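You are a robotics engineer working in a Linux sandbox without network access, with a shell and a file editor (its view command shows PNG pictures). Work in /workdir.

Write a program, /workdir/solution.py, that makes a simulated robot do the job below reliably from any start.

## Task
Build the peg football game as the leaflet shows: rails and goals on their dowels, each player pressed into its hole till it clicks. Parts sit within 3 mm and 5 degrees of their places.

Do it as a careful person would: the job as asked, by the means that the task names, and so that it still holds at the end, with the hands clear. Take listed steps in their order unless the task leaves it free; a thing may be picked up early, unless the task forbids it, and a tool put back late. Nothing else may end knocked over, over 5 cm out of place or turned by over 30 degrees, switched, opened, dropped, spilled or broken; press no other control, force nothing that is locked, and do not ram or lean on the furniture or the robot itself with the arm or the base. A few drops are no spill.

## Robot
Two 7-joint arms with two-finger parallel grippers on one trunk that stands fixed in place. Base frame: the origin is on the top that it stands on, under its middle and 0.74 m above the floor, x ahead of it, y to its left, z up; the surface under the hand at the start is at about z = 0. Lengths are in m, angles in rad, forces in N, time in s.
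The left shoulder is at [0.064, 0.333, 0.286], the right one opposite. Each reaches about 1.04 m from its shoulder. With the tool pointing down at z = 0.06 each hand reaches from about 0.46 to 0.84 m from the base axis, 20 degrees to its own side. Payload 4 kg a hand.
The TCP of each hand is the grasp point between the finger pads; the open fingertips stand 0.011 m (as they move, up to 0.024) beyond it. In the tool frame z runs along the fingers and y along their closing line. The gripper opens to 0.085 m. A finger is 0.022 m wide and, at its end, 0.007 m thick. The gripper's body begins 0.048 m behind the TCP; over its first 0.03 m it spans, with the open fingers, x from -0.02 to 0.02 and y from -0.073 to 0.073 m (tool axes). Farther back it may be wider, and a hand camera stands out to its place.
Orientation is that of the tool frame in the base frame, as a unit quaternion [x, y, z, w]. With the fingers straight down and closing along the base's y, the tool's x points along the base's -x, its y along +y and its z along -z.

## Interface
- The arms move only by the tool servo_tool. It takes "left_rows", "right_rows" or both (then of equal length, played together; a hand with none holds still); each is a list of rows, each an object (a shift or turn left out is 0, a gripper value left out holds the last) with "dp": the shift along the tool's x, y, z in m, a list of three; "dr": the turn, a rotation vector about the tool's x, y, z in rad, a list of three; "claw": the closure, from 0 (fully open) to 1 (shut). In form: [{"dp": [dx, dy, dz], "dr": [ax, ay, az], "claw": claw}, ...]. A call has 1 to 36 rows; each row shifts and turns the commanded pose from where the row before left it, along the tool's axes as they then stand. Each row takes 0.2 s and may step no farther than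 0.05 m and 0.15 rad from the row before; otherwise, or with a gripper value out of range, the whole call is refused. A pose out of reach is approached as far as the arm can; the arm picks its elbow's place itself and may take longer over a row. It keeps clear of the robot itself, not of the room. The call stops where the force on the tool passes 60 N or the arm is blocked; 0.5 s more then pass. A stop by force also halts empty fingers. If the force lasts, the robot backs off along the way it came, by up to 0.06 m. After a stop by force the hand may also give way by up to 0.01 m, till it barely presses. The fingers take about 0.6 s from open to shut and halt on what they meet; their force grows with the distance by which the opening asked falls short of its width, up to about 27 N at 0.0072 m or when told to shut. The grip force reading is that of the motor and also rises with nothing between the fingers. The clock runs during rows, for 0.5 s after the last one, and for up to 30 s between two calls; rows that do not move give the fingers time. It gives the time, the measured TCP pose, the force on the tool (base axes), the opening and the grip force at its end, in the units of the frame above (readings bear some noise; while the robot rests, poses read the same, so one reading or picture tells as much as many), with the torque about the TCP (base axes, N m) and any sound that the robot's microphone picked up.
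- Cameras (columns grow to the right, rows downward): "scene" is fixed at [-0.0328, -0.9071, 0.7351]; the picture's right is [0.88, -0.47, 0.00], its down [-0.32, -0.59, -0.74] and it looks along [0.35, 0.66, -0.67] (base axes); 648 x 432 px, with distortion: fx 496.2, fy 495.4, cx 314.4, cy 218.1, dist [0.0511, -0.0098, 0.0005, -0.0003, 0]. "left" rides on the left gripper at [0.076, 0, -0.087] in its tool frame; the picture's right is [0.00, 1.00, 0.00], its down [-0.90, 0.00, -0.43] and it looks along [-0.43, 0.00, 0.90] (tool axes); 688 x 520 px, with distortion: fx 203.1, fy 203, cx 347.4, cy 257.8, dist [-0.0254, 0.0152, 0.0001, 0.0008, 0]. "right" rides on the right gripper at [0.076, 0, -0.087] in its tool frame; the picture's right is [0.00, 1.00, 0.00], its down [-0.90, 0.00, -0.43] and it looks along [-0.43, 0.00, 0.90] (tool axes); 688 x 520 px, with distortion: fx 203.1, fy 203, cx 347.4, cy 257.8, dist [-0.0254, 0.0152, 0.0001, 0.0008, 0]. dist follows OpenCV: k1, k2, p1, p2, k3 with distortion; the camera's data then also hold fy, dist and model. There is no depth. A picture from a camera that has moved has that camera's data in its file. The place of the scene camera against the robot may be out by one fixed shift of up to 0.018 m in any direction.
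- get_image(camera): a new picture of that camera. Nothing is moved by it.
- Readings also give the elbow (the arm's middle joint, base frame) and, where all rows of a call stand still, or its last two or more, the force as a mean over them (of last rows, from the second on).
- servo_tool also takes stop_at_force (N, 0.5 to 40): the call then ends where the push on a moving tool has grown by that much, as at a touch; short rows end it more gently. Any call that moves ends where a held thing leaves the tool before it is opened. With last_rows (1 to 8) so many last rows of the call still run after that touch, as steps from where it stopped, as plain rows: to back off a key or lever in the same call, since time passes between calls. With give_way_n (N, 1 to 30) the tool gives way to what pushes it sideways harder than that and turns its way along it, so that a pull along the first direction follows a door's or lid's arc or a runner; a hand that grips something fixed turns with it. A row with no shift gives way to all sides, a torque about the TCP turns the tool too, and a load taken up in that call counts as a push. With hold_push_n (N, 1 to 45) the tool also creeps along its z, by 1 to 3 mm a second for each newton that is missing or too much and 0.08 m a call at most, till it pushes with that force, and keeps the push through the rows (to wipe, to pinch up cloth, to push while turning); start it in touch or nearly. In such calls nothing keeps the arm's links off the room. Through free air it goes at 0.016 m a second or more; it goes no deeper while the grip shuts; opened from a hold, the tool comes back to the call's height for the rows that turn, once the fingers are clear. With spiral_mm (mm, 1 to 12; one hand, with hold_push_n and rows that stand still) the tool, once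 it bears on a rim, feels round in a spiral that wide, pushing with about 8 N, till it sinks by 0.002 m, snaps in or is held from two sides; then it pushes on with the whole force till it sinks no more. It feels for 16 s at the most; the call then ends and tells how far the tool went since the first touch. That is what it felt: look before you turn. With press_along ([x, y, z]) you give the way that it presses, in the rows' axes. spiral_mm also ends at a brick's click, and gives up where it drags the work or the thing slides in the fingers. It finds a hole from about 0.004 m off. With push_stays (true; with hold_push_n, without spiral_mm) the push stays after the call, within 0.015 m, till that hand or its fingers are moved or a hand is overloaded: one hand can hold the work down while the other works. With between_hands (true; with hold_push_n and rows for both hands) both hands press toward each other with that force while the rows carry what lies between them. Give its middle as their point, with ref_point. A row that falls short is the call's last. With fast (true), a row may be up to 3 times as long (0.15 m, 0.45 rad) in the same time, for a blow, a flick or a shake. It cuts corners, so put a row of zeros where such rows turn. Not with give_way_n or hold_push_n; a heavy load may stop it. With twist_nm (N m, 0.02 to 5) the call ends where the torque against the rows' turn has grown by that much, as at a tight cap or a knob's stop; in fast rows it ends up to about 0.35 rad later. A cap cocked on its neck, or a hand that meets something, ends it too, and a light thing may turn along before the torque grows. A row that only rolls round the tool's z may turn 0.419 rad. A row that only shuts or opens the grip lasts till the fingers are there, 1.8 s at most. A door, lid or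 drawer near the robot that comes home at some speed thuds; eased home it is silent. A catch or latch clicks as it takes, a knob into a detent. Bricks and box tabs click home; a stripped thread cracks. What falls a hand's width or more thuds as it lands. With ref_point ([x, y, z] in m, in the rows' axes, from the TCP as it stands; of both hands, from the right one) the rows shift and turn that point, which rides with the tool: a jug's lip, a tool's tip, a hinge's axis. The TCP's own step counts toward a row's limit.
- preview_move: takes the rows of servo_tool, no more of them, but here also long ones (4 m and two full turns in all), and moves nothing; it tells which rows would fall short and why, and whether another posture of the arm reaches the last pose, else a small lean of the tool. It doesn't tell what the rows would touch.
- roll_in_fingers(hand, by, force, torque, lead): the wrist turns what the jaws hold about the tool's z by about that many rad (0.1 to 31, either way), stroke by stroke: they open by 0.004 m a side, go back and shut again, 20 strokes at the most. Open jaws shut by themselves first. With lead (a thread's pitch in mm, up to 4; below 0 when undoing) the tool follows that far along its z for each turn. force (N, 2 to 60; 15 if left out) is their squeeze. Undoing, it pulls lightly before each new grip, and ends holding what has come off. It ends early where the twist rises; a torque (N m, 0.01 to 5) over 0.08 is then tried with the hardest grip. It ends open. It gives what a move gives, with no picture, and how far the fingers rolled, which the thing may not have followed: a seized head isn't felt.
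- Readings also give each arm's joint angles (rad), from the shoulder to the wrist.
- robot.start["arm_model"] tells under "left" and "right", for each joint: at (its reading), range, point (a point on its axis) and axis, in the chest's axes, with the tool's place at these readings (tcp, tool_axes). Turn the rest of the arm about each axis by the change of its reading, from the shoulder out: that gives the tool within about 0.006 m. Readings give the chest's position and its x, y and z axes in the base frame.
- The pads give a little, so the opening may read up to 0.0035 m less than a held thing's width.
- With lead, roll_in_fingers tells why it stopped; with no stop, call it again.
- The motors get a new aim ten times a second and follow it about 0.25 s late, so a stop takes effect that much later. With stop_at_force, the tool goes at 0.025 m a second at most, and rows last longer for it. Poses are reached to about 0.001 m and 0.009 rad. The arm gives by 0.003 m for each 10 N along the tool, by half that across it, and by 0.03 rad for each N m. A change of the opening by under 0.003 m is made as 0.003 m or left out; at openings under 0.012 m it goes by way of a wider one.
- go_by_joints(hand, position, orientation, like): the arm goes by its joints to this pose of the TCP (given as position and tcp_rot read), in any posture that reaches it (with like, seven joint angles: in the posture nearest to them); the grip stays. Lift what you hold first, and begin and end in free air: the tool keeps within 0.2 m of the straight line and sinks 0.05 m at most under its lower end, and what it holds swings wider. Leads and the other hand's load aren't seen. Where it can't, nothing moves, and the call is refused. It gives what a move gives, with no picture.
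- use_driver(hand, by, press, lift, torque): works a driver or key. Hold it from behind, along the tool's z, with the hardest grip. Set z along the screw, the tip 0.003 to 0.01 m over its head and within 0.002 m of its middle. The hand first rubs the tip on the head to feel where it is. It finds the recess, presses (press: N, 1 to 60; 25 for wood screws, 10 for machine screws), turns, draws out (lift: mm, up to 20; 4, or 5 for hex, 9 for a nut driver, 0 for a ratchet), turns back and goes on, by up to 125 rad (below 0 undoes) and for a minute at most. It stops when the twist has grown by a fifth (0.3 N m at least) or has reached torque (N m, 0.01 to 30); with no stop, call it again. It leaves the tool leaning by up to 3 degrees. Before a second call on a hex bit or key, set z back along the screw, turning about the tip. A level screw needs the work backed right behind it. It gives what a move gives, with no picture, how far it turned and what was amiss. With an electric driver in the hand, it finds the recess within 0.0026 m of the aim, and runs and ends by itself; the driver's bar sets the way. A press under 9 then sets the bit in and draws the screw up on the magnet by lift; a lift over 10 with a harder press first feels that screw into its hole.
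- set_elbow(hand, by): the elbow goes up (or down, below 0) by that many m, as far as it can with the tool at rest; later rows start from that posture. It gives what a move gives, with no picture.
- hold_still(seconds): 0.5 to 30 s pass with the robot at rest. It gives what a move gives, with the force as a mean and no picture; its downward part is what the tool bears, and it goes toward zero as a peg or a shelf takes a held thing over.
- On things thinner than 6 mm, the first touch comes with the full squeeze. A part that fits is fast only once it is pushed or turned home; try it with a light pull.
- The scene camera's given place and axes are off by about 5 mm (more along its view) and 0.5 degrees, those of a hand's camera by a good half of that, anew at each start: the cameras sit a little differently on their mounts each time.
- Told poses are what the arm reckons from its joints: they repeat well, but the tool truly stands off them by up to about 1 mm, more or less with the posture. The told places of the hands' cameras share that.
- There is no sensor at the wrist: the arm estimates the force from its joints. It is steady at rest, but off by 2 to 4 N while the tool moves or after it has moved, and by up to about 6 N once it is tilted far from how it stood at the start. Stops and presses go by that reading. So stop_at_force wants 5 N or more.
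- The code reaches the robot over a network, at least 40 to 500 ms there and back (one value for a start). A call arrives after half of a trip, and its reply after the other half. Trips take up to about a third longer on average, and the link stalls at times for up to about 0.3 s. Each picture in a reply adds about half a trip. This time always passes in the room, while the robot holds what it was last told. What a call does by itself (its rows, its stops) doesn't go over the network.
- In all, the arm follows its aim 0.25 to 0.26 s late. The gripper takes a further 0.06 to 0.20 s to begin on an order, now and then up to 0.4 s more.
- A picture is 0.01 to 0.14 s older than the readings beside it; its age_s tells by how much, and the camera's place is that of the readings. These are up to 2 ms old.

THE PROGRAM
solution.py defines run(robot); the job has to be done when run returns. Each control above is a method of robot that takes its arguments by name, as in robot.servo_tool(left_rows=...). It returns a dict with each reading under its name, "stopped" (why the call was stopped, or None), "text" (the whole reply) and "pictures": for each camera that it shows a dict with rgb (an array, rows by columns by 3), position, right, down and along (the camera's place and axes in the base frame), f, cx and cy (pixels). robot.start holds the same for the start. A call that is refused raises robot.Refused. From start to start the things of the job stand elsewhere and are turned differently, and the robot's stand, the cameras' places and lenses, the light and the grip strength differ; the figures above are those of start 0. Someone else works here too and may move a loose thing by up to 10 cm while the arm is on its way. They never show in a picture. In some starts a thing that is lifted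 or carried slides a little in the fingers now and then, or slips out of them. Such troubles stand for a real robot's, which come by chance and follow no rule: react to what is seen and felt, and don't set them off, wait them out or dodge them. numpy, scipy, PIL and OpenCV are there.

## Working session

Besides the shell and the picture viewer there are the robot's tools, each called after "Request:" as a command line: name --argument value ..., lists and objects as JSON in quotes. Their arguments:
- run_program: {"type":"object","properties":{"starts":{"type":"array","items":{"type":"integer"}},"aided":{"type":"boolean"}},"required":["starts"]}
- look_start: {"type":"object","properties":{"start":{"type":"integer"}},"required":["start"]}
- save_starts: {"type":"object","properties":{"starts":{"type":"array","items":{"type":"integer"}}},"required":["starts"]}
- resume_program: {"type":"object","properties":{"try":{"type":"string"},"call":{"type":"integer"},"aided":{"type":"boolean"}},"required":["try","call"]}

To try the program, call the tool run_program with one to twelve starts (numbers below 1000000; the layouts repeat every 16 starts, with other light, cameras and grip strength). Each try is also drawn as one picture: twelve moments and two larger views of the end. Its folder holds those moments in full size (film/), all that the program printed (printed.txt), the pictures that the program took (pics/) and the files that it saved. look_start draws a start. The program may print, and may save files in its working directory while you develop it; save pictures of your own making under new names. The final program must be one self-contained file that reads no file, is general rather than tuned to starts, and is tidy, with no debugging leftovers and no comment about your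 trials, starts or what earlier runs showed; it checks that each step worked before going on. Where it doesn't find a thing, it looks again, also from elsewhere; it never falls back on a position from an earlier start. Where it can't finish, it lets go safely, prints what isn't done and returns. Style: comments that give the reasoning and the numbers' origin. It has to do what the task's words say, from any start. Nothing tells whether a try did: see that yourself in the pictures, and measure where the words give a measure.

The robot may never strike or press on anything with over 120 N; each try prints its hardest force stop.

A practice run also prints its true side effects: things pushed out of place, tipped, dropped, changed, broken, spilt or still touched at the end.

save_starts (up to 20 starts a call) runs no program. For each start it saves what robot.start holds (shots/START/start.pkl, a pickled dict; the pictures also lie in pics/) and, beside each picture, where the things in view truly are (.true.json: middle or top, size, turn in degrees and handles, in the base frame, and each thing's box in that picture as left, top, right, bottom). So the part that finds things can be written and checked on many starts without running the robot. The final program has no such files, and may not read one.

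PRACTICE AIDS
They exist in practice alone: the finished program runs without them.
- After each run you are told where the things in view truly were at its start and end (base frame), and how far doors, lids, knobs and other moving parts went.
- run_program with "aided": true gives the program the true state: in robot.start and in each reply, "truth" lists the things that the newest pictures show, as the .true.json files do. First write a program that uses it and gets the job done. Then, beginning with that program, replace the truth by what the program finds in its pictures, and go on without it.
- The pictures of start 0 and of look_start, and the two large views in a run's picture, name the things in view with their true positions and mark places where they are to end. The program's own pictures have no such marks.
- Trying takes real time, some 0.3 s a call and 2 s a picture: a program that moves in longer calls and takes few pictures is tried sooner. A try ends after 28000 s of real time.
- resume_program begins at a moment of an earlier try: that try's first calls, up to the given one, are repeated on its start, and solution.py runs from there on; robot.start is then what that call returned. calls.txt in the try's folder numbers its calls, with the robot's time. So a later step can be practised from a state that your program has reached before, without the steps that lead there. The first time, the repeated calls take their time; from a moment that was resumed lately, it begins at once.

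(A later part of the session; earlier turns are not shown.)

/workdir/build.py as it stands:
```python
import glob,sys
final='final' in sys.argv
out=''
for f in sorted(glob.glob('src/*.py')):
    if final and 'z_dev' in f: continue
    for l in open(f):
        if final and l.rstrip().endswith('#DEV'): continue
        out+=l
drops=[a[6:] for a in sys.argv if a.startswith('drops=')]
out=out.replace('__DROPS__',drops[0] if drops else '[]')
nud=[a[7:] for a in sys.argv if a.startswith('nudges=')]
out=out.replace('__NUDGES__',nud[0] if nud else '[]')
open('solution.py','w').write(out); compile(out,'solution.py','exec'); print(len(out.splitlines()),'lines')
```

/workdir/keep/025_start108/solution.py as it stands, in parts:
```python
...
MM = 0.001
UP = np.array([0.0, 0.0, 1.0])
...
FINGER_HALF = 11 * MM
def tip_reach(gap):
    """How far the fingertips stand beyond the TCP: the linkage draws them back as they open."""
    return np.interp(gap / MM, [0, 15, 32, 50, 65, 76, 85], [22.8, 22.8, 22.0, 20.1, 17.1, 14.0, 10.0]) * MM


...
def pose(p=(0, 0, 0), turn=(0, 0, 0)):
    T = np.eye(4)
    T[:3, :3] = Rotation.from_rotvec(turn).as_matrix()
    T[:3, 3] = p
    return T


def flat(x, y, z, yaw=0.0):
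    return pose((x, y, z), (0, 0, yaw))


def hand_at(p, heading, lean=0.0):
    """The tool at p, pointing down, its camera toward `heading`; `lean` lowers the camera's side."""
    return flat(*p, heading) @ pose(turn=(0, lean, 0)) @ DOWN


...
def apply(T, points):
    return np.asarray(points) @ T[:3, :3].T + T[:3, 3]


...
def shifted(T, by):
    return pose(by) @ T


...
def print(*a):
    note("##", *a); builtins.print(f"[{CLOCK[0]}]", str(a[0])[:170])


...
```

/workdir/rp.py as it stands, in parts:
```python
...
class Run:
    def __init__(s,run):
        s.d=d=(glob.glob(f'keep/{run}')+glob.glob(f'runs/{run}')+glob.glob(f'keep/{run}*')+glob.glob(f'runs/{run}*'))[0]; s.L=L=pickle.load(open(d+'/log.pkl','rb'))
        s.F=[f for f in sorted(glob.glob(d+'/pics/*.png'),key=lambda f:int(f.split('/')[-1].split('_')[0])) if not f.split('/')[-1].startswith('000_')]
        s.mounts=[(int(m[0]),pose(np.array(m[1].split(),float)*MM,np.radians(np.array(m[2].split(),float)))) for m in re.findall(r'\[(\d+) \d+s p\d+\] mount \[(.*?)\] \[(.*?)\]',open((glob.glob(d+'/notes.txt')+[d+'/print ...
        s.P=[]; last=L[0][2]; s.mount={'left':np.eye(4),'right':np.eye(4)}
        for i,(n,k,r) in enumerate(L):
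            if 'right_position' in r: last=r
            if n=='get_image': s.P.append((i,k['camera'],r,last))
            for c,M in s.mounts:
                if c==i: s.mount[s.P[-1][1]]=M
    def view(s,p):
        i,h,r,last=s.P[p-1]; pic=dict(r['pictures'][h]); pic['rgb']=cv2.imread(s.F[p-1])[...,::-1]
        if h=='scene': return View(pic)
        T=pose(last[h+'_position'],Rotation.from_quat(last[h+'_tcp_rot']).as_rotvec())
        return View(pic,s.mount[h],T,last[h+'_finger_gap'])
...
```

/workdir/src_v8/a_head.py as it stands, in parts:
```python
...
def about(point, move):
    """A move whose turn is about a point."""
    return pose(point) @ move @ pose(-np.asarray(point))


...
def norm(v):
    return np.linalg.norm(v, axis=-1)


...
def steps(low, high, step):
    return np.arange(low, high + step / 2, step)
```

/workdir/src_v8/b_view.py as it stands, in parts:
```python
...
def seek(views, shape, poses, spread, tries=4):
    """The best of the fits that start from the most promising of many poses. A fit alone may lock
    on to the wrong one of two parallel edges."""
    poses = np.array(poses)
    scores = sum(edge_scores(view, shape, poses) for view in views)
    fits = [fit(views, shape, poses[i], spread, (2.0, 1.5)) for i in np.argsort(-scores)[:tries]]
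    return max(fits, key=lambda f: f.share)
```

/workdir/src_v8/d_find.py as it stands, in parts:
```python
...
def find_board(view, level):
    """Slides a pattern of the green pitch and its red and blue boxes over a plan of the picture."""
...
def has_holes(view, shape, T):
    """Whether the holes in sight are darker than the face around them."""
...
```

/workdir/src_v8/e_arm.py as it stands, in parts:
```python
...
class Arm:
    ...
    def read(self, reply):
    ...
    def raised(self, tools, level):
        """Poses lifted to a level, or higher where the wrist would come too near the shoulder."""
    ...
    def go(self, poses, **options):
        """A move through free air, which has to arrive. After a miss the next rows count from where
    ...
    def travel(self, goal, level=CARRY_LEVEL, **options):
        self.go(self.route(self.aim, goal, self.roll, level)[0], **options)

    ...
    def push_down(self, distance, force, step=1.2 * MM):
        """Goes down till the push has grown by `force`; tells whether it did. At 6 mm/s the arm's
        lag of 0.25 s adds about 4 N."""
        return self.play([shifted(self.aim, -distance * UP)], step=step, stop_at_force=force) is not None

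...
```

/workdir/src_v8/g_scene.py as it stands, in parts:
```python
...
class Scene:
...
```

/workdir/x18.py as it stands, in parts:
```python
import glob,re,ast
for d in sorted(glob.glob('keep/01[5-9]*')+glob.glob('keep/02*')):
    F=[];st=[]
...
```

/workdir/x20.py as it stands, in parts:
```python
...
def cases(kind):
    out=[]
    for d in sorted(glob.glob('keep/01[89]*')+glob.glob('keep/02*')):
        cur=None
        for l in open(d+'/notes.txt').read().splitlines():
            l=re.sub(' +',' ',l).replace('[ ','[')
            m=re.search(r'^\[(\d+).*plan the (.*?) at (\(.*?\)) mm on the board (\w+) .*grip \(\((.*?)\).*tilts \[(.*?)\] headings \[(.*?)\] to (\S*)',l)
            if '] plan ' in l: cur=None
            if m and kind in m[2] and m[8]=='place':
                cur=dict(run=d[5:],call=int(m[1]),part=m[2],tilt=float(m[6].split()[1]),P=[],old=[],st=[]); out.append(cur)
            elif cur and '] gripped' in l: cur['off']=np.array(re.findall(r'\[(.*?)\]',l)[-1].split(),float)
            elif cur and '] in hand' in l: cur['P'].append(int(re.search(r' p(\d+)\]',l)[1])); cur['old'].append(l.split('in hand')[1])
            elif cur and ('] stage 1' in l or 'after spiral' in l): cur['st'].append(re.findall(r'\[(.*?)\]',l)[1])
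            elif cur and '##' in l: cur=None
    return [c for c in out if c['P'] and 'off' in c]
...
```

View /workdir/v/a.png

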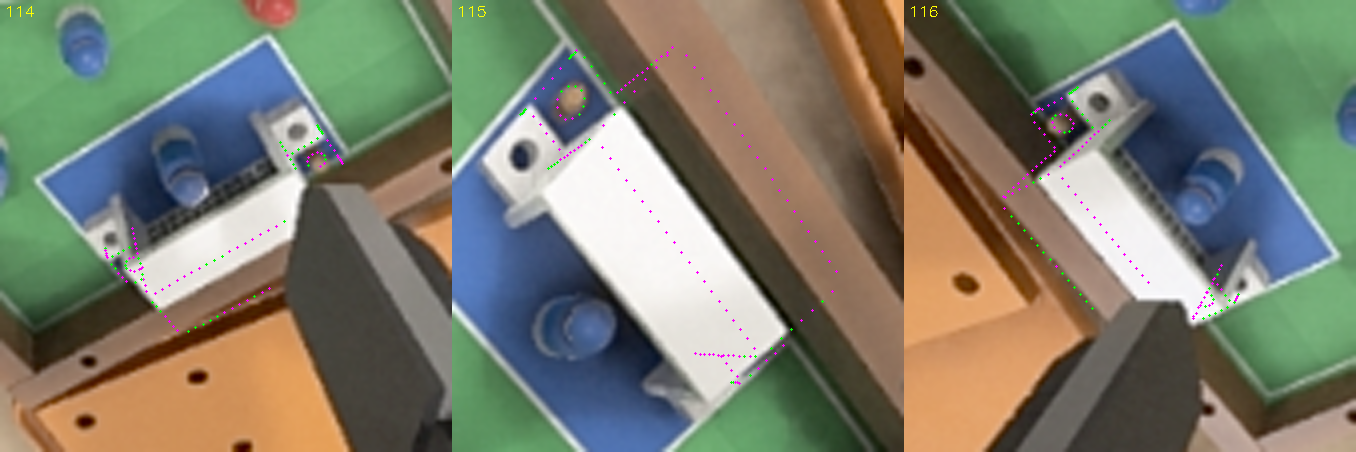

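```bash
cd /workdir && sed -n 1,58p src/e_arm.py && cat > mkprobe2.py <<'E'
import subprocess
subprocess.run(['python3','build.py'])
s=open('solution.py').read()+'''

def run(robot):
    arm=Arm(robot,"right"); rng=np.random.default_rng(1)
    def rail():
        t=robot.get_image(camera="scene")["truth"]; x=[x for x in t if "end rail" in x["name"] and x["centre"][1]<-0.25][0]
        return x["centre"],x["yaw"],x["tilt"],x["foot_top_z"]
    arm.go([arm.raised(arm.aim,0.11)])
    lean=np.radians(22); t0=hand_at((0,0,0),0,lean)@pose((-(FINGER_HALF-0.5*MM),0,-tip_reach(0)))
    hole=np.array([0.2077,-0.3488,0.0674])-t0[:3,3]; builtins.print(hole)
    along=flat(0,0,0,np.radians(-2))
    for off in (16,16,16,16,16,16,16,16,16,16,16,16,8,8,8,8,8,0,0,0,0,0,0,0,0):
        lean=np.radians(rng.choice([22,30])); side=rng.uniform(-1.2,1.2)
        home=hand_at(hole+apply(along,(off*MM,side*MM,0)),0,lean)@pose((-(FINGER_HALF-0.5*MM),0,-tip_reach(0)))
        arm.travel(shifted(home,0.016*UP),level=0.08,gap=0)
        arm.push_down(0.024,15,2*MM); h=(arm.tool[2,3]-home[2,3])/MM; a=rail()
        arm.go([shifted(home,0.02*UP)]); b=rail()
        builtins.print(off,round(np.degrees(lean)),round(side,1),round(h,1),a[2:],b)
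        if b[3][1]>0.043: break
'''
open('solution.py','w').write(s)
E
python3 mkprobe2.py
```

```text
# ------------------------------------------------------------------------------------------------
# One arm
# ------------------------------------------------------------------------------------------------
UPPER_ARM, FOREARM, WRIST_TO_TCP = 0.4208, 0.3143, 0.3095      # from the arm model's joint axes
ELBOW_UP = [-0.6, 0.2, 0, 1.87, 0, 1.1, 0]                     # either arm's joints where it is parked
CARRY_LEVEL = 0.125        # TCP height at which a held goal or peg passes 15 mm over a seated goal


def angle_about(a, b, axis):
    return np.arctan2(dot(np.cross(a, b), axis), dot(a, b))


def heading_and_tilt(tool):
    """Splits a tool's orientation into its camera's heading and its tilt from straight down."""
    heading = yaw_of(tool @ DOWN)
    return heading, turn_of(tool @ DOWN @ flat(0, 0, 0, -heading))


def rows_between(start, poses):
    rows = []
    for T in poses:
        step, start = inv(start) @ T, T
        rows.append({"dp": step[:3, 3].tolist(), "dr": turn_of(step).tolist()})
    return rows


class Arm:
    def __init__(self, robot, name):
        self.robot, self.name = robot, name
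        model = robot.start["arm_model"][name]
        self.shoulder = np.append(model["point"][0][:2], model["point"][1][2]) + robot.start["chest position"]
        self.roll_sense = np.sign(np.dot(model["axis"][6], model["tool_axes"][2]))
        self.mount, self.calibrated = np.eye(4), False
        self.clicked = self.barred = False
        self.read(robot.start)
        self.aim = self.tool        # rows are steps from the commanded pose, so it is tracked here

    def read(self, reply):
        self.tool = pose(reply[self.name + "_position"], Rotation.from_quat(reply[self.name + "_tcp_rot"]).as_rotvec())
        self.gap = reply[self.name + "_finger_gap"]
        self.force = np.array(reply[self.name + "_contact_force"])
        self.joints = reply[self.name + "_joint angles"]
        self.roll = self.roll_sense * self.joints[6]
        self.clicked |= any(sound in str(reply.get("heard")) for sound in ("snap", "click"))
        self.reply = reply  #DEV

    def view_of(self, picture):
        return View(picture, self.mount, self.tool, self.gap)

    def look(self):
        return self.view_of(self.robot.get_image(camera=self.name)["pictures"][self.name])

    # ---- what the arm can reach ----

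    def posture(self, tools):
        """Shoulder-to-wrist distance and the three wrist angles for tool poses, with the elbow up."""
2342 lines
```

Request:
resume_program --try "025_start109" --call 440 --aided true

```text
start 109: the program ran to its end; ended at 700 s after 106 calls; force stops 0; side effects: none; picture: runs/028_start109/film.png
truly, at the start (base frame, m): football board middle [0.288, -0.194, 0.016], turned -92.0 degrees; long side rail middle [0.33, 0.182, 0.014], turned 0.0 degrees; short end rail middle [0.33, 0.085, 0.014], turned 0.0 degrees; goal middle [0.377, -0.502, 0.024], turned 1.0 degrees; long side rail middle [0.33, 0.134, 0.014], turned 0.0 degrees; short end rail middle [0.33, 0.033, 0.014], turned 0.0 degrees; goal middle [0.437, -0.5, 0.024], turned 1.0 degrees; red player middle [0.317, -0.581, 0.026], turned -89.0 degrees; red player middle [0.262, -0.583, 0.026], turned -89.0 degrees; red player middle [0.206, -0.532, 0.026], turned -89.0 degrees; red player middle [0.316, -0.529, 0.026], turned -89.0 degrees; red player middle [0.203, -0.428, 0.026], turned -89.0 degrees; red player middle [0.204, -0.48, 0.026], turned -89.0 degrees; blue player middle [0.258, -0.427, 0.026], turned -89.0 degrees; blue player middle [0.261, -0.531, 0.026], turned -89.0 degrees; blue player middle [0.314, -0.477, 0.026], turned -89.0 degrees
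truly, at the end (base frame, m): football board middle [0.287, -0.195, 0.016], turned -92.0 degrees; long side rail middle [0.33, 0.182, 0.014], turned 0.0 degrees; short end rail middle [0.283, -0.358, 0.037], turned 2.0 degrees; goal middle [0.291, -0.057, 0.041], turned 88.0 degrees; long side rail middle [0.33, 0.134, 0.014], turned 0.0 degrees; short end rail middle [0.292, -0.036, 0.031], turned -1.0 degrees; goal middle [0.284, -0.332, 0.041], turned -92.0 degrees; red player middle [0.29, -0.09, 0.033], turned 0.0 degrees; red player middle [0.344, -0.131, 0.033], turned -15.0 degrees; red player middle [0.234, -0.128, 0.033], turned 14.0 degrees; red player middle [0.289, -0.15, 0.034], turned 0.0 degrees; red player middle [0.34, -0.261, 0.033], turned -45.0 degrees; red player middle [0.232, -0.213, 0.034], turned -15.0 degrees; blue player middle [0.233, -0.173, 0.033], turned -15.0 degrees; blue player middle [0.286, -0.239, 0.034], turned -15.0 degrees; blue player middle [0.284, -0.299, 0.033], turned -45.0 degrees
[ 0.21 -0.35  0.04]
16 22 1.1 -0.3 (0, [0.021, 0.041]) ([0.283, -0.351, 0.031], -2.0, 0, [0.021, 0.041])
16 30 -0.9 -0.2 (0, [0.021, 0.041]) ([0.283, -0.351, 0.031], -2.0, 0, [0.021, 0.041])
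16 30 -0.5 -0.6 (0, [0.021, 0.041]) ([0.283, -0.351, 0.031], -2.0, 0, [0.021, 0.041])
16 30 -0.2 -0.4 (0, [0.021, 0.041]) ([0.283, -0.351, 0.031], -2.0, 0, [0.021, 0.041])
16 22 -0.2 -0.1 (0, [0.021, 0.041]) ([0.283, -0.351, 0.031], -2.0, 0, [0.021, 0.041])
16 30 0.1 -0.3 (0, [0.021, 0.041]) ([0.283, -0.351, 0.031], -2.0, 0, [0.021, 0.041])
16 22 0.6 -0.2 (0, [0.021, 0.041]) ([0.283, -0.351, 0.031], -2.0, 0, [0.021, 0.041])
16 22 0.1 -0.3 (0, [0.021, 0.041]) ([0.283, -0.351, 0.031], -2.0, 0, [0.021, 0.041])
16 30 0.7 -0.2 (0, [0.021, 0.041]) ([0.283, -0.351, 0.031], -2.0, 0, [0.021, 0.041])
16 22 -0.5 -0.1 (0, [0.021, 0.041]) ([0.283, -0.351, 0.031], -2.0, 0, [0.021, 0.041])
16 22 -0.9 -0.3 (0, [0.021, 0.041]) ([0.283, -0.351, 0.031], -2.0, 0, [0.021, 0.041])
16 22 -0.2 -0.4 (0, [0.021, 0.041]) ([0.283, -0.351, 0.031], -2.0, 0, [0.021, 0.041])
8 30 -0.6 -0.4 (0, [0.021, 0.041]) ([0.283, -0.351, 0.031], -2.0, 0, [0.021, 0.041])
8 22 0.6 -0.1 (0, [0.021, 0.041]) ([0.283, -0.351, 0.031], -2.0, 0, [0.021, 0.041])
8 22 -0.0 -0.2 (0, [0.021, 0.041]) ([0.283, -0.351, 0.031], -2.0, 0, [0.021, 0.041])
8 22 1.2 -0.4 (0, [0.021, 0.041]) ([0.283, -0.351, 0.031], -2.0, 0, [0.021, 0.041])
8 30 0.5 -0.4 (0, [0.021, 0.041]) ([0.283, -0.351, 0.031], -2.0, 0, [0.021, 0.041])
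0 30 0.1 -1.0 (3, [0.021, 0.042]) ([0.282, -0.352, 0.031], -2.0, 0, [0.021, 0.041])
0 30 -0.8 -1.2 (1, [0.021, 0.041]) ([0.282, -0.352, 0.031], -2.0, 0, [0.021, 0.041])
0 22 1.1 -0.5 (0, [0.021, 0.041]) ([0.282, -0.352, 0.031], -2.0, 0, [0.021, 0.041])
0 22 -0.9 -1.0 (2, [0.021, 0.041]) ([0.283, -0.358, 0.037], 2.0, 9, [0.021, 0.054])
```

```bash
cd /workdir && grep -n "tops" src/*.py; sed -n 222,330p src/g_scene.py; sed -n 150,260p src/d_find.py
```

```text
src/c_shapes.py:52:    Every part has `joints` (the points that meet the board first), `tops` (where to press it),
src/c_shapes.py:70:        self.tops = np.array([[0, 0, self.height]])
src/c_shapes.py:141:        self.tops = self.height * UP[None]
src/c_shapes.py:172:        self.name, self.tops = name, self.holes
src/g_scene.py:189:    def stops(self, part):
src/g_scene.py:196:            stops = [self.board @ flat(x * MM, side * y * MM, 0) @ T for T in stances
src/g_scene.py:202:            stops = [top @ flat(shift, shift, 0) @ heading @ T for top, _ in self.rack()
src/g_scene.py:204:            stops += [T for home, T in self.homes if home is shape]
src/g_scene.py:205:            stops = [T for T in stops if not over_block(self.board, BOARD_HALF + 0.02, balls_of(shape, T)[:, :3]).any()]
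src/g_scene.py:207:        return [T for T in stops if spaces(balls_of(shape, T), others).min() > 12 * MM
src/g_scene.py:236:def ways_by_stops(scene, arms, part, ways=None):
src/g_scene.py:237:    """These ways and those that lead to them by up to three stops; without any, just the ways to an upright stop."""
src/g_scene.py:238:    stops, room = scene.stops(part), scene.room(part)
src/g_scene.py:239:    if not stops:
src/g_scene.py:241:    table = {hold: best_turns(*hold, room, part.shape, stops) for hold in itertools.product(arms, GRIPS[part.shape])}
src/h_job.py:200:            ways = ways_by_stops(scene, self.arms, part, straight)
src/h_job.py:207:                yield from self.options([other], ways_by_stops(scene, self.arms, other))
src/h_job.py:434:        stops = self.scene.stops(part) or [levelled(part.T, UP)]
src/h_job.py:435:        costs, turned = best_turns(taker, grip, self.scene.room(), part.shape, stops)
src/h_job.py:457:        # A side rail meets the end rails' tops before its dowels.
src/h_job.py:519:        return (apply(best.T, place.shape.tops[0]) - apply(seat, place.shape.tops[0])) * (1, 1, 0) * (best.share > 0.6)
src/h_job.py:546:        heights = [self.press(place, top) for top in place.shape.tops]
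    def __init__(self, cost, T, place=None, taker=None):
        self.cost, self.T, self.place, self.taker = cost, T, place, taker


def straight_ways(scene, arms, place):
    """For each hand and grip that can put a part in a place, the way there."""
    room, ways = scene.room(place, *[part for part in scene.parts(place.shape) if part.stray]), {}
    for arm, grip in itertools.product(arms, GRIPS[place.shape]):
        if grip.seats:
            (cost,), (seat,) = best_turns(arm, grip, room, place.shape, [scene.board @ place.seat])
            ways[arm, grip] = Way(cost, seat, place)
    return ways


def ways_by_stops(scene, arms, part, ways=None):
    """These ways and those that lead to them by up to three stops; without any, just the ways to an upright stop."""
    stops, room = scene.stops(part), scene.room(part)
    if not stops:
        return {}
    table = {hold: best_turns(*hold, room, part.shape, stops) for hold in itertools.product(arms, GRIPS[part.shape])}
    if ways is None:
        return {hold: Way(costs[i], turned[i]) for hold, (costs, turned) in table.items()
                for i in [np.argmin(np.where(upright(turned), costs, np.inf))] if upright(turned[i])}
    ways = dict(ways)
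    for _ in range(3):
        onward = np.min([np.where(grip.suits(turned), costs + grip.cost + ways[arm, grip].cost, np.inf)
                         for (arm, grip), (costs, turned) in table.items() if (arm, grip) in ways], 0)
        for hold, (costs, turned) in table.items():
            totals = costs + onward + DETOUR
            if hold not in ways or totals.min() < ways[hold].cost:
                ways[hold] = Way(totals.min(), turned[totals.argmin()])
    return ways


def ways_by_hand_over(arms, shape, ways):
    """For a rail on its side, which one hand alone cannot turn up: it is held between the shoulders,
    rolled by 45 degrees, so that the other hand comes in from the other side by as much. The hands
    are 44 mm thick; they keep 55 mm apart, with their cameras turned away from each other."""
    found = {}
    for giver, taker in (arms, arms[::-1]):
        meeting = flat(0.36, 0, 0.17, 0 if giver.shoulder[1] > 0 else np.pi) @ pose(turn=(np.pi / 4, 0, 0))
        offers = [(way.cost + grip.cost + taker.strain(meeting @ turn @ grip.tool), turn @ grip.tool, grip, way)
                  for (arm, grip), way in ways.items() if arm is taker and grip.seats and way.cost < np.inf
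                  for turn in (flat(0, 0, 0, turn) for turn in shape.turns)]
        for grip in GRIPS[shape]:
            fitting = [(cost, other, way, tool @ inv(other.tool)) for cost, tool, other, way in offers
                       for apart in [tool[0, 3] - grip.tool[0, 3]]
                       if abs(apart) > 54 * MM and apart * tool[0, 0] > 0 > apart * grip.tool[0, 0]
                       and apart * tool[0, 2] < 1e-6 and apart * grip.tool[0, 2] > -1e-6]
            if fitting and not grip.seats:
                cost, other, way, turn = min(fitting, key=lambda offer: offer[0])
                cost += giver.strain(meeting @ grip.tool) + DETOUR
                found[giver, grip] = Way(cost, meeting, taker=(taker, other, turn, way))
    return found


def pushes(part, room, yaw):
    """Ways to put the flat back of the shut fingers 14 mm behind a part, 4 mm over its underside, to
    push it toward `yaw`. Beside a wall they have to keep off its middle line."""
    frame = flat(*part.middle[:2], 0, yaw)
    (x, y, z), radius = apply(inv(frame), part.balls[:, :3]).T, part.balls[:, 3]
    for aside in np.array([0, -4, 4, -8, 8]) * MM:
        rear = np.where(np.abs(y - aside) < FINGER_HALF + radius + 3 * MM, x - radius, np.inf)
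        spot = frame @ pose((rear.min() - 21 * MM, aside, 0))
        spot[2, 3] = max((z - radius)[rear < rear.min() + 6 * MM].min(), room.ground(spot[:3, 3], 0)) + 4 * MM
        for heading, lean in itertools.product((-np.pi / 2, np.pi / 2), PUSH_LEANS):
            yield Push(part, spot @ flat(0, 0, 0, heading), lean, yaw, abs(aside) / (4 * MM), on_top=False)


def drags(part, yaw):
    """Ways to set the shut fingertips lengthwise on a part, as their rubber holds better than the ground.
    A goal would topple, and a player would roll unless it is drawn along itself."""
    sort = part.shape.sort
    along = part.T[:2, 0 if sort == "rail" else 2]
    heading = np.arctan2(along[1], along[0])
    if sort == "rail" or sort == "player" and abs(np.sin(heading - yaw)) < 0.3:
        low, high = part.shape.boxes[0 if sort == "rail" else 1]
        top = apply(part.T, (low + high) / 2) + UP / np.abs(2 * part.T[2, :3] / (high - low)).max()
        for aside, turn, lean in itertools.product((0, -4 * MM, 4 * MM), (0, np.pi), PUSH_LEANS):
            spot = flat(*top, heading + turn) @ pose((-np.sign(lean) * FINGER_HALF, aside, 0))
            yield Push(part, spot, lean, yaw, 0.5 + abs(aside) / (2 * MM), on_top=True)


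def shoves(scene, arms, part, ways):
    """For a part that lies too close to something for a grip: the pushes along its own axes and the
    board's that slide it to where one of the ways can begin. Each is a hand, a push and its way."""
    shape, room = part.shape, scene.room(part)

    def ground_and_space(T):
        space = beyond_boxes(apply(inv(T), room.balls[:, :3]), shape.boxes) - room.balls[:, 3]
        return room.ground(balls_of(shape, T)[:, :3], 3 * MM), space.min(initial=0)

    def slides_to(T, before=ground_and_space(part.T)):
        ground, space = ground_and_space(T)
        return np.abs(ground - before[0]).max() < TRAY_FLOOR + MM and space > before[1] - 2.5 * MM

    level_axis = max(part.T[:2, :3].T, key=norm)
    for yaw in np.add.outer([np.arctan2(*level_axis[::-1]), yaw_of(scene.board)], np.arange(4) * np.pi / 2).flat:
        path = np.array([shifted(part.T, distance * flat(0, 0, 0, yaw)[:3, 0]) for distance in steps(0, 240, 5) * MM])
        poses = list(itertools.takewhile(slides_to, path[:-3]))[3::3]
        onward = np.min([best_turns(arm, grip, room, shape, poses, taking=True)[0] + grip.cost + way.cost
                         for (arm, grip), way in ways.items()], 0) if poses else [np.inf]
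        if min(onward) == np.inf:
            continue
        for arm, push in itertools.product(arms, [*pushes(part, room, yaw), *drags(part, yaw)]):
            # From behind, the fingers go one step farther than the part, which they do not touch at first.
            first = 1 if push.on_top else 2
            ends = path[::3][:first + len(poses)]
            costs = np.maximum.accumulate(pose_costs(arm, room, ends @ push.tool, 0))[first:]
        fits = (find_players if shape.sort == "player" else find_blocks)(view, shape)
        view.maps[shape] = [best.T for best in fits if best.share > 0.6 and best.count > 35
                            and norm((best.T[:3, 3] - view.eye)[:2]) < 0.8 * view.eye[2]]
    return view.maps[shape]


def borne_out(views, shape, T):
    """Whether two pictures show a part at a pose. A print on the leaflet fits in one at most, and
    an end rail is told from a side rail by both of its holes."""
    good = [view for view in views for best in [fit([view], shape, T, np.zeros(6), (1.5,))]
            if best.share > 0.55 and best.count > 30]
    if shape.sort == "rail" and good:
        both_in_sight = np.any([view.sees(apply(T, shape.holes)) for view in good], 0).all()
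        good = [view for view in good if both_in_sight and has_holes(view, shape, T)]
    return len(good) >= 2


def find_standing(views, shape):
    """Poses of the upright parts of a kind."""
    fits = [fit(views, shape, T, resting(shape, T, 3 * MM, 2 * MM)) for view in views for T in sightings(view, shape)]
    kept = []
    for best in sorted(fits, key=lambda f: -f.share):
        if all(norm(best.T[:2, 3] - T[:2, 3]) > shape.apart for T in kept) and borne_out(views, shape, best.T):
            kept.append(best.T)
    return kept


def likeness(views, shape, poses, reach=1.0):
    """For poses near each other, how well the pictures show a part's contour and colours, 0 to 1."""
    middle, scores = poses[len(poses) // 2], []
    for view in views:
        scores.append(edge_scores(view, shape, poses, reach))
        for colour, points in shape.patches(middle):
            points = points[view.sees(apply(middle, points))]
            fits = view.sample(view.colour(colour), view.project(apply_each(poses, points))).mean(1) if len(points) else 0
            scores[-1] = scores[-1] * np.sqrt(fits)
    return np.mean(scores, 0)


def poses_under(views, view, shape, strip, size, ways):
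    """The likeliest poses of a part that shows a strip in one of the pictures, with their likeness.
    That picture leaves open how high the strip's ends lie, from 5 mm to the top of a seated goal."""
    levels = steps(5, 65, 5) * MM
    ends = view.project(apply(strip, [(-size[0] / 2, 0, 0), (size[0] / 2, 0, 0)]))
    a, b = (np.array([view.on_level(uv, z) for z in levels]) for uv in ends)
    i, j = np.nonzero(np.abs(levels[:, None] - levels) <= shape.slope + 1e-6)
    x = unit(b[j] - a[i])
    y = unit(np.cross(UP, x))
    frames = np.tile(np.eye(4), (len(i), 1, 1))
    frames[:, :3] = np.stack([x, y, np.cross(x, y), (a[i] + b[j]) / 2], -1)
    frames = np.concatenate([frames @ pose((0, k * max(size[1] / 7, 2 * MM), 0)) for k in range(-2, 3)])
    found = []
    for way in ways:
        scores = likeness(views, shape, frames @ way, 1.5 if shape.sort == "player" else 2.0)
        found.append((scores.max(), frames[scores.argmax()] @ way))
    return sorted(found, key=lambda f: -f[0])[:2]


def find_fallen(views, shape, known):
    """The best fit of a part that lies in any way and is none of the known things (balls), or None."""
    guesses, found, player = [], [], shape.sort == "player"
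    for view, (size, colour, ways) in itertools.product(views, shape.marks):
        size = np.array(size) * MM
        for strip in find_strips(view, 0.03, size, colour, ends=player, count=24 if player else 8):
            guesses += poses_under(views, view, shape, strip, size, ways)

    def is_new(T):
        return np.median(spaces(balls_of(shape, T), known)) > -2 * MM

    tilt = 0.1 if shape.sort == "goal" else 0.03
    for T in [T for _, T in sorted(guesses, key=lambda guess: -guess[0]) if is_new(T)][:10]:
        if shape.sort == "rail":
            # Its long edges fit anywhere along it; only then is it slid to where its ends are.
            T = fit(views, shape, T, (0.001, 0.003, 0.003, 0.15, tilt, tilt)).T
            near = np.array([T @ pose((x, 0, 0)) for x in steps(-70, 70, 1) * MM])
        else:
            near = np.array([shifted(T, by) for by in itertools.product(steps(-4.5, 4.5, 1.5) * MM, repeat=3)])
        T = near[likeness(views, shape, near).argmax()]
        best = fit(views, shape, T, (0.003, 0.003, 0.003, 0.03 if player else 0.15, tilt, 0.1))
        like = likeness(views, shape, best.T[None])[0]
        if like > 0.55 and is_new(best.T):
            found.append((like * best.share, best))
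    return max(found, key=lambda f: f[0], default=(0, None))[1]
```

```bash
cd /workdir && cat > x26.py <<'E'
exec(open('rp.py').read())
for d in sorted(glob.glob('keep/01[5-9]*')+glob.glob('keep/02*')):
    try: N=open(d+'/notes.txt').read()
    except: continue
    P=[int(p) for p in re.findall(r' p(\d+)\] inspect',N)]
    if not P: continue
    R=Run(d[5:]); sc=Scene()
    for p in P:
        v=R.view(p); b=find_board(v,BOARD_TOP); out=[]
        for pl in sc.places[12:]:
            shape,seat=pl.shape,b@pl.seat; sp=(MM,MM,MM,0,0,0.01)
            f=fit([v],shape,seat,sp)
            poses=[seat@about(j,flat(0,0,0,s*MM/(2*shape.lever))) for s in steps(-20,20,1) for j in shape.joints]
            g=seek([v],shape,poses,sp,1); off=norm(apply(g.T,shape.joints)-apply(seat,shape.joints)).max()/MM
            far=[T for T in poses if norm(apply(T,shape.joints)-apply(seat,shape.joints)).max()>6*MM]
            h=seek([v],shape,far,sp,2)
            out.append('%.2f %.2f/%.1f %.2f %s'%(f.share,g.share,off,h.share,'' if shape.sort=='goal' else 'H' if has_holes(v,shape,f.T) else '-')+('!' if h.share>f.share or off>2 else ' '))
        print(d[5:].replace('_start','_').ljust(8),'|'.join(out))
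E
python3 x26.py
```

```text
Traceback (most recent call last):
  File "/workdir/x26.py", line 9, in <module>
    v=R.view(p); b=find_board(v,BOARD_TOP); out=[]
  File "<string>", line 19, in view
IndexError: list index out of range
```

```bash
cd /workdir && sed -i 's/    R=Run(d\[5:\]); sc=Scene()/    R=Run(d[5:]); sc=Scene()\n    if len(R.F)<max(P): continue/' x26.py && python3 x26.py
```

```text
015_43   0.79 0.82/0.7 0.51  |0.76 0.77/0.8 0.69  |0.74 0.74/0.9 0.40 H |0.75 0.74/0.6 0.48 H |0.96 0.97/0.5 0.47 H |0.94 0.94/0.5 0.49 H 
015_48   0.78 0.79/0.4 0.51  |0.78 0.80/0.7 0.64  |0.72 0.72/0.5 0.45 H |0.66 0.67/0.6 0.52 H |0.94 0.94/0.7 0.51 H |0.94 0.94/0.6 0.42 H 
018_52   0.77 0.78/0.8 0.51  |0.92 0.90/0.6 0.62  |0.75 0.75/0.9 0.40 H |0.72 0.50/15.8 0.50 H!|0.97 0.97/0.7 0.40 H |0.91 0.92/0.7 0.42 H 
018_53   0.84 0.82/0.5 0.51  |0.79 0.78/0.4 0.75  |0.82 0.81/0.9 0.41 H |0.60 0.47/18.0 0.47 H!|0.97 0.96/0.6 0.42 H |0.96 0.97/0.5 0.48 H 
018_54   0.80 0.77/0.9 0.53  |0.91 0.90/0.9 0.70  |0.78 0.78/0.2 0.35 H |0.69 0.68/0.7 0.62 H |0.95 0.95/0.6 0.46 H |0.92 0.92/0.2 0.44 H 
018_55   0.83 0.83/0.8 0.75  |0.81 0.81/0.5 0.59  |0.72 0.72/0.9 0.48 H |0.73 0.74/0.6 0.38 H |0.90 0.90/0.7 0.43 H |0.83 0.85/1.0 0.42 H 
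018_56   0.75 0.72/0.7 0.49  |0.89 0.89/0.8 0.75  |0.77 0.77/0.3 0.42 H |0.66 0.68/1.4 0.46 H |0.92 0.92/0.7 0.44 H |0.88 0.88/0.8 0.49 H 
018_57   0.82 0.83/0.9 0.50  |0.72 0.73/1.2 0.79 !|0.78 0.78/0.4 0.41 H |0.78 0.77/0.7 0.50 H |0.95 0.95/0.5 0.49 H |0.89 0.90/0.6 0.38 H 
018_58   0.74 0.74/0.5 0.58  |0.82 0.82/0.5 0.57  |0.75 0.74/0.9 0.54 H |0.72 0.72/0.2 0.41 H |0.87 0.86/0.5 0.51 H |0.80 0.79/0.6 0.42 H 
018_59   0.80 0.79/0.9 0.46  |0.77 0.77/0.9 0.69  |0.78 0.78/1.0 0.39 H |0.68 0.68/0.6 0.45 H |0.88 0.88/0.3 0.44 H |0.94 0.97/0.8 0.56 H 
018_60   0.78 0.78/1.0 0.50  |0.90 0.92/0.8 0.66  |0.77 0.77/0.5 0.52 H |0.74 0.73/1.0 0.50 H |0.98 0.98/0.5 0.44 H |0.90 0.89/0.6 0.42 H 
018_61   0.80 0.79/0.7 0.54  |0.87 0.89/0.9 0.67  |0.78 0.78/0.7 0.52 H |0.63 0.69/4.2 0.62 H!|0.92 0.92/0.5 0.45 H |0.85 0.85/0.5 0.50 H 
018_62   0.81 0.85/0.7 0.52  |0.93 0.94/0.7 0.73  |0.80 0.80/0.7 0.50 H |0.63 0.64/1.2 0.60 H |0.91 0.91/0.4 0.48 H |0.92 0.95/0.8 0.53 H 
018_63   0.74 0.75/0.3 0.53  |0.39 0.50/20.1 0.49 !|0.81 0.82/0.7 0.35 H |0.81 0.82/0.3 0.57 H |0.94 0.94/0.6 0.44 H |0.93 0.90/0.6 0.51 H 
018_63   0.82 0.81/0.8 0.68  |0.23 0.39/16.1 0.43 !|0.75 0.77/1.1 0.50 H |0.91 0.91/0.3 0.37 H |0.94 0.94/0.3 0.42 H |0.92 0.92/0.3 0.49 H 
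018_63   0.77 0.77/0.4 0.51  |0.30 0.47/16.2 0.48 !|0.77 0.77/0.9 0.46 H |0.87 0.87/0.8 0.55 H |0.97 0.97/0.8 0.48 H |0.86 0.87/0.6 0.40 H 
024_100  0.78 0.75/1.1 0.54  |0.91 0.89/1.0 0.66  |0.76 0.76/0.7 0.33 H |0.62 0.51/17.9 0.52 H!|0.93 0.92/0.7 0.45 H |0.88 0.88/0.6 0.44 H 
024_101  0.81 0.83/0.8 0.48  |0.76 0.74/0.4 0.71  |0.78 0.78/0.8 0.37 H |0.60 0.49/17.1 0.50 H!|0.96 0.96/0.7 0.46 H |0.93 0.93/0.3 0.41 H 
024_102  0.73 0.74/0.7 0.57  |0.89 0.90/0.9 0.66  |0.68 0.69/0.8 0.33 H |0.62 0.64/0.8 0.61 H |0.99 0.99/0.6 0.40 H |0.85 0.86/0.8 0.41 H 
024_103  0.85 0.86/0.7 0.68  |0.80 0.80/0.3 0.51  |0.79 0.79/0.5 0.51 H |0.73 0.73/0.3 0.41 H |0.94 0.94/0.4 0.49 H |0.90 0.90/0.9 0.43 H 
024_104  0.76 0.80/0.7 0.51  |0.88 0.88/0.7 0.77  |0.76 0.77/0.2 0.42 H |0.73 0.70/1.2 0.52 H |0.91 0.92/0.5 0.45 H |0.90 0.89/0.8 0.51 H 
024_105  0.77 0.80/0.7 0.50  |0.74 0.77/1.3 0.73  |0.77 0.77/0.2 0.39 H |0.80 0.81/0.6 0.50 H |0.93 0.94/0.8 0.48 H |0.88 0.87/0.5 0.38 H 
024_106  0.79 0.79/0.8 0.60  |0.86 0.86/0.6 0.55  |0.85 0.85/0.7 0.50 H |0.78 0.78/0.3 0.44 H |0.93 0.93/0.4 0.54 H |0.91 0.91/0.8 0.46 H 
024_107  0.76 0.76/0.8 0.50  |0.76 0.75/0.8 0.72  |0.80 0.79/0.8 0.41 H |0.67 0.67/0.7 0.50 H |0.87 0.87/0.5 0.51 H |0.95 0.94/0.3 0.54 H 
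024_96   0.85 0.85/0.5 0.48  |0.70 0.74/1.1 0.65  |0.66 0.69/0.3 0.44 H |0.73 0.74/0.4 0.54 H |0.92 0.92/0.6 0.53 H |0.96 0.97/0.8 0.43 H 
024_97   0.75 0.76/0.7 0.53  |0.89 0.89/0.3 0.62  |0.75 0.75/0.3 0.39 H |0.60 0.61/8.7 0.64 H!|0.92 0.92/0.5 0.42 H |0.92 0.92/0.2 0.51 H 
024_98   0.77 0.81/0.6 0.57  |0.92 0.91/0.9 0.66  |0.73 0.73/0.4 0.46 H |0.67 0.67/1.6 0.56 H |0.93 0.93/0.1 0.38 H |0.87 0.87/0.4 0.47 H 
024_99   0.77 0.77/0.4 0.56  |0.94 0.96/0.8 0.74  |0.79 0.79/0.8 0.40 H |0.66 0.68/0.7 0.61 H |0.92 0.93/0.6 0.40 H |0.94 0.93/0.6 0.51 H 
025_108  0.77 0.77/0.4 0.58  |0.88 0.90/0.9 0.71  |0.72 0.72/0.4 0.52 H |0.67 0.64/1.4 0.48 H |0.97 0.97/0.7 0.45 H |0.79 0.80/0.7 0.40 H 
025_109  0.76 0.77/0.8 0.48  |0.87 0.86/0.4 0.62  |0.78 0.78/0.9 0.38 H |0.29 0.73/9.8 0.73 -!|0.93 0.92/0.6 0.42 H |0.49 0.92/11.4 0.92 H!
025_109  0.80 0.79/0.6 0.71  |0.78 0.78/0.7 0.55  |0.85 0.85/1.4 0.71 H |0.33 0.88/10.7 0.88 -!|0.94 0.94/0.7 0.46 H |0.47 0.92/11.2 0.92 -!
025_109  0.76 0.79/0.7 0.59  |0.78 0.81/0.7 0.61  |0.73 0.74/1.0 0.39 H |0.35 0.73/9.8 0.74 H!|0.93 0.93/0.5 0.51 H |0.44 0.63/14.6 0.64 H!
025_110  0.77 0.78/0.7 0.62  |0.89 0.89/0.8 0.66  |0.78 0.78/0.2 0.39 H |0.65 0.64/1.0 0.63 H |0.89 0.89/0.7 0.40 H |0.91 0.91/0.6 0.51 H 
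025_111  0.76 0.76/0.5 0.56  |0.85 0.88/0.8 0.60  |0.76 0.76/0.9 0.36 H |0.72 0.72/0.4 0.58 H |0.94 0.95/0.4 0.41 H |0.87 0.89/0.7 0.48 H 
025_112  0.86 0.83/0.7 0.49  |0.73 0.73/0.9 0.65  |0.73 0.75/0.8 0.45 H |0.70 0.70/0.6 0.52 H |0.93 0.93/0.4 0.51 H |0.95 0.95/0.5 0.42 H 
025_113  0.81 0.80/0.8 0.52  |0.89 0.91/0.9 0.65  |0.75 0.76/0.3 0.32 H |0.53 0.64/6.2 0.69 H!|0.88 0.88/0.5 0.40 H |0.89 0.88/0.9 0.52 H 
025_114  0.74 0.74/0.5 0.56  |0.86 0.87/0.9 0.72  |0.76 0.76/0.9 0.51 H |0.60 0.59/12.8 0.59 H!|0.91 0.91/0.7 0.40 H |0.95 0.95/0.4 0.47 H 
025_115  0.75 0.75/0.6 0.61  |0.89 0.92/0.7 0.72  |0.74 0.74/0.7 0.40 H |0.66 0.65/2.1 0.47 H!|0.94 0.96/0.6 0.47 H |0.88 0.88/0.9 0.50 H 
025_116  0.79 0.80/0.7 0.48  |0.90 0.91/0.8 0.69  |0.78 0.78/0.9 0.41 H |0.69 0.62/9.2 0.62 H!|0.96 0.97/0.3 0.45 H |0.91 0.91/0.5 0.46 H 
025_117  0.82 0.79/0.6 0.55  |0.78 0.78/0.9 0.72  |0.83 0.83/0.8 0.42 H |0.67 0.43/15.4 0.46 H!|0.98 0.98/0.6 0.54 H |0.97 0.97/0.9 0.49 H 
025_118  0.84 0.79/0.6 0.49  |0.92 0.91/0.8 0.71  |0.77 0.77/0.4 0.38 H |0.64 0.65/1.3 0.63 H |0.96 0.95/0.5 0.48 H |0.90 0.90/0.7 0.42 H 
025_119  0.88 0.86/0.7 0.60  |0.75 0.76/0.4 0.54  |0.41 0.66/13.6 0.69 -!|0.76 0.76/0.5 0.42 H |0.92 0.92/0.5 0.53 H |0.95 0.95/0.6 0.44 H 
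025_119  0.80 0.80/0.5 0.49  |0.81 0.81/0.4 0.66  |0.33 0.76/8.5 0.76 -!|0.73 0.73/0.7 0.49 H |0.89 0.89/0.6 0.49 H |0.94 0.95/0.9 0.43 H 
025_119  0.88 0.88/0.5 0.59  |0.81 0.80/0.3 0.60  |0.44 0.73/12.7 0.73 -!|0.80 0.80/0.3 0.43 H |0.90 0.89/0.5 0.42 H |0.94 0.94/0.5 0.47 H 
```

```bash
cd /workdir && cat > x26.py <<'E'
exec(open('rp.py').read())
A=collections.defaultdict(list)
for d in sorted(glob.glob('keep/01[5-9]*')+glob.glob('keep/02*')):
    try: N=open(d+'/notes.txt').read()
    except: continue
    P=[int(p) for p in re.findall(r' p(\d+)\] inspect',N)]
    if len(P)!=1: continue
    R=Run(d[5:]); sc=Scene()
    if len(R.F)<max(P): continue
    v=R.view(P[0]); b=find_board(v,BOARD_TOP)
    for pl in sc.places:
        shape,seat=pl.shape,b@pl.seat; sp=(MM,MM,MM,0,0,0.01)
        if shape.sort=='player': wrong=[seat@flat(x*MM,y*MM,z*MM) for x,y,z in ((20,10,0),(0,-25,0),(6,0,-10),(0,-6,-10))]
        else: wrong=[seat@about(j,flat(0,0,0,s*MM/(2*shape.lever))) for s in (-10.5,10.5) for j in shape.joints]
        for k,T in enumerate([seat]+wrong):
            f=fit([v],shape,T,sp); off=norm(apply(f.T,shape.joints)-apply(T,shape.joints)).max()/MM
            A[shape.name,k>0].append((f.share,off,f.count))
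for k,a in A.items():
    a=np.array(a); print(k,len(a),'share',np.percentile(a[:,0],[0,5,50,95,100]),'off',np.percentile(a[:,1],[0,5,50,95,100]),'n',a[:,2].min(),'pass',[round(((a[:,0]>t)&(a[:,1]<1.5)).mean(),2) for t in (0.5,0.6,0.65,0.7)])
E
python3 x26.py
```

```text
('red player', False) 210 share [0.55 0.69 0.87 1.   1.  ] off [0.05 0.12 0.37 0.69 0.82] n 36.0 pass [1.0, 0.99, 0.98, 0.93]
('red player', True) 840 share [0.   0.03 0.28 0.75 0.94] off [0.   0.14 0.9  3.04 4.28] n 36.0 pass [0.05, 0.03, 0.03, 0.02]
('blue player', False) 210 share [0.57 0.7  0.81 0.94 1.  ] off [0.04 0.11 0.33 0.77 0.92] n 36.0 pass [1.0, 1.0, 0.99, 0.96]
('blue player', True) 840 share [0.   0.09 0.33 0.81 0.94] off [0.   0.19 1.09 3.25 4.08] n 36.0 pass [0.08, 0.07, 0.06, 0.06]
('goal', False) 70 share [0.7  0.73 0.8  0.92 0.94] off [0.16 0.22 0.45 0.76 0.96] n 92.0 pass [1.0, 1.0, 1.0, 1.0]
('goal', True) 280 share [0.26 0.3  0.42 0.58 0.66] off [0.18 0.42 1.2  2.47 2.92] n 82.0 pass [0.16, 0.02, 0.01, 0.0]
('end rail', False) 70 share [0.53 0.6  0.73 0.8  0.85] off [0.1  0.16 0.42 0.84 0.99] n 76.0 pass [1.0, 0.97, 0.84, 0.64]
('end rail', True) 280 share [0.25 0.29 0.41 0.57 0.66] off [0.06 0.23 0.51 1.1  1.85] n 68.0 pass [0.18, 0.02, 0.0, 0.0]
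('side rail', False) 70 share [0.79 0.85 0.92 0.97 0.99] off [0.13 0.29 0.54 0.8  0.9 ] n 96.0 pass [1.0, 1.0, 1.0, 1.0]
('side rail', True) 280 share [0.22 0.26 0.41 0.52 0.61] off [0.22 0.41 1.22 2.79 4.16] n 92.0 pass [0.07, 0.0, 0.0, 0.0]
```

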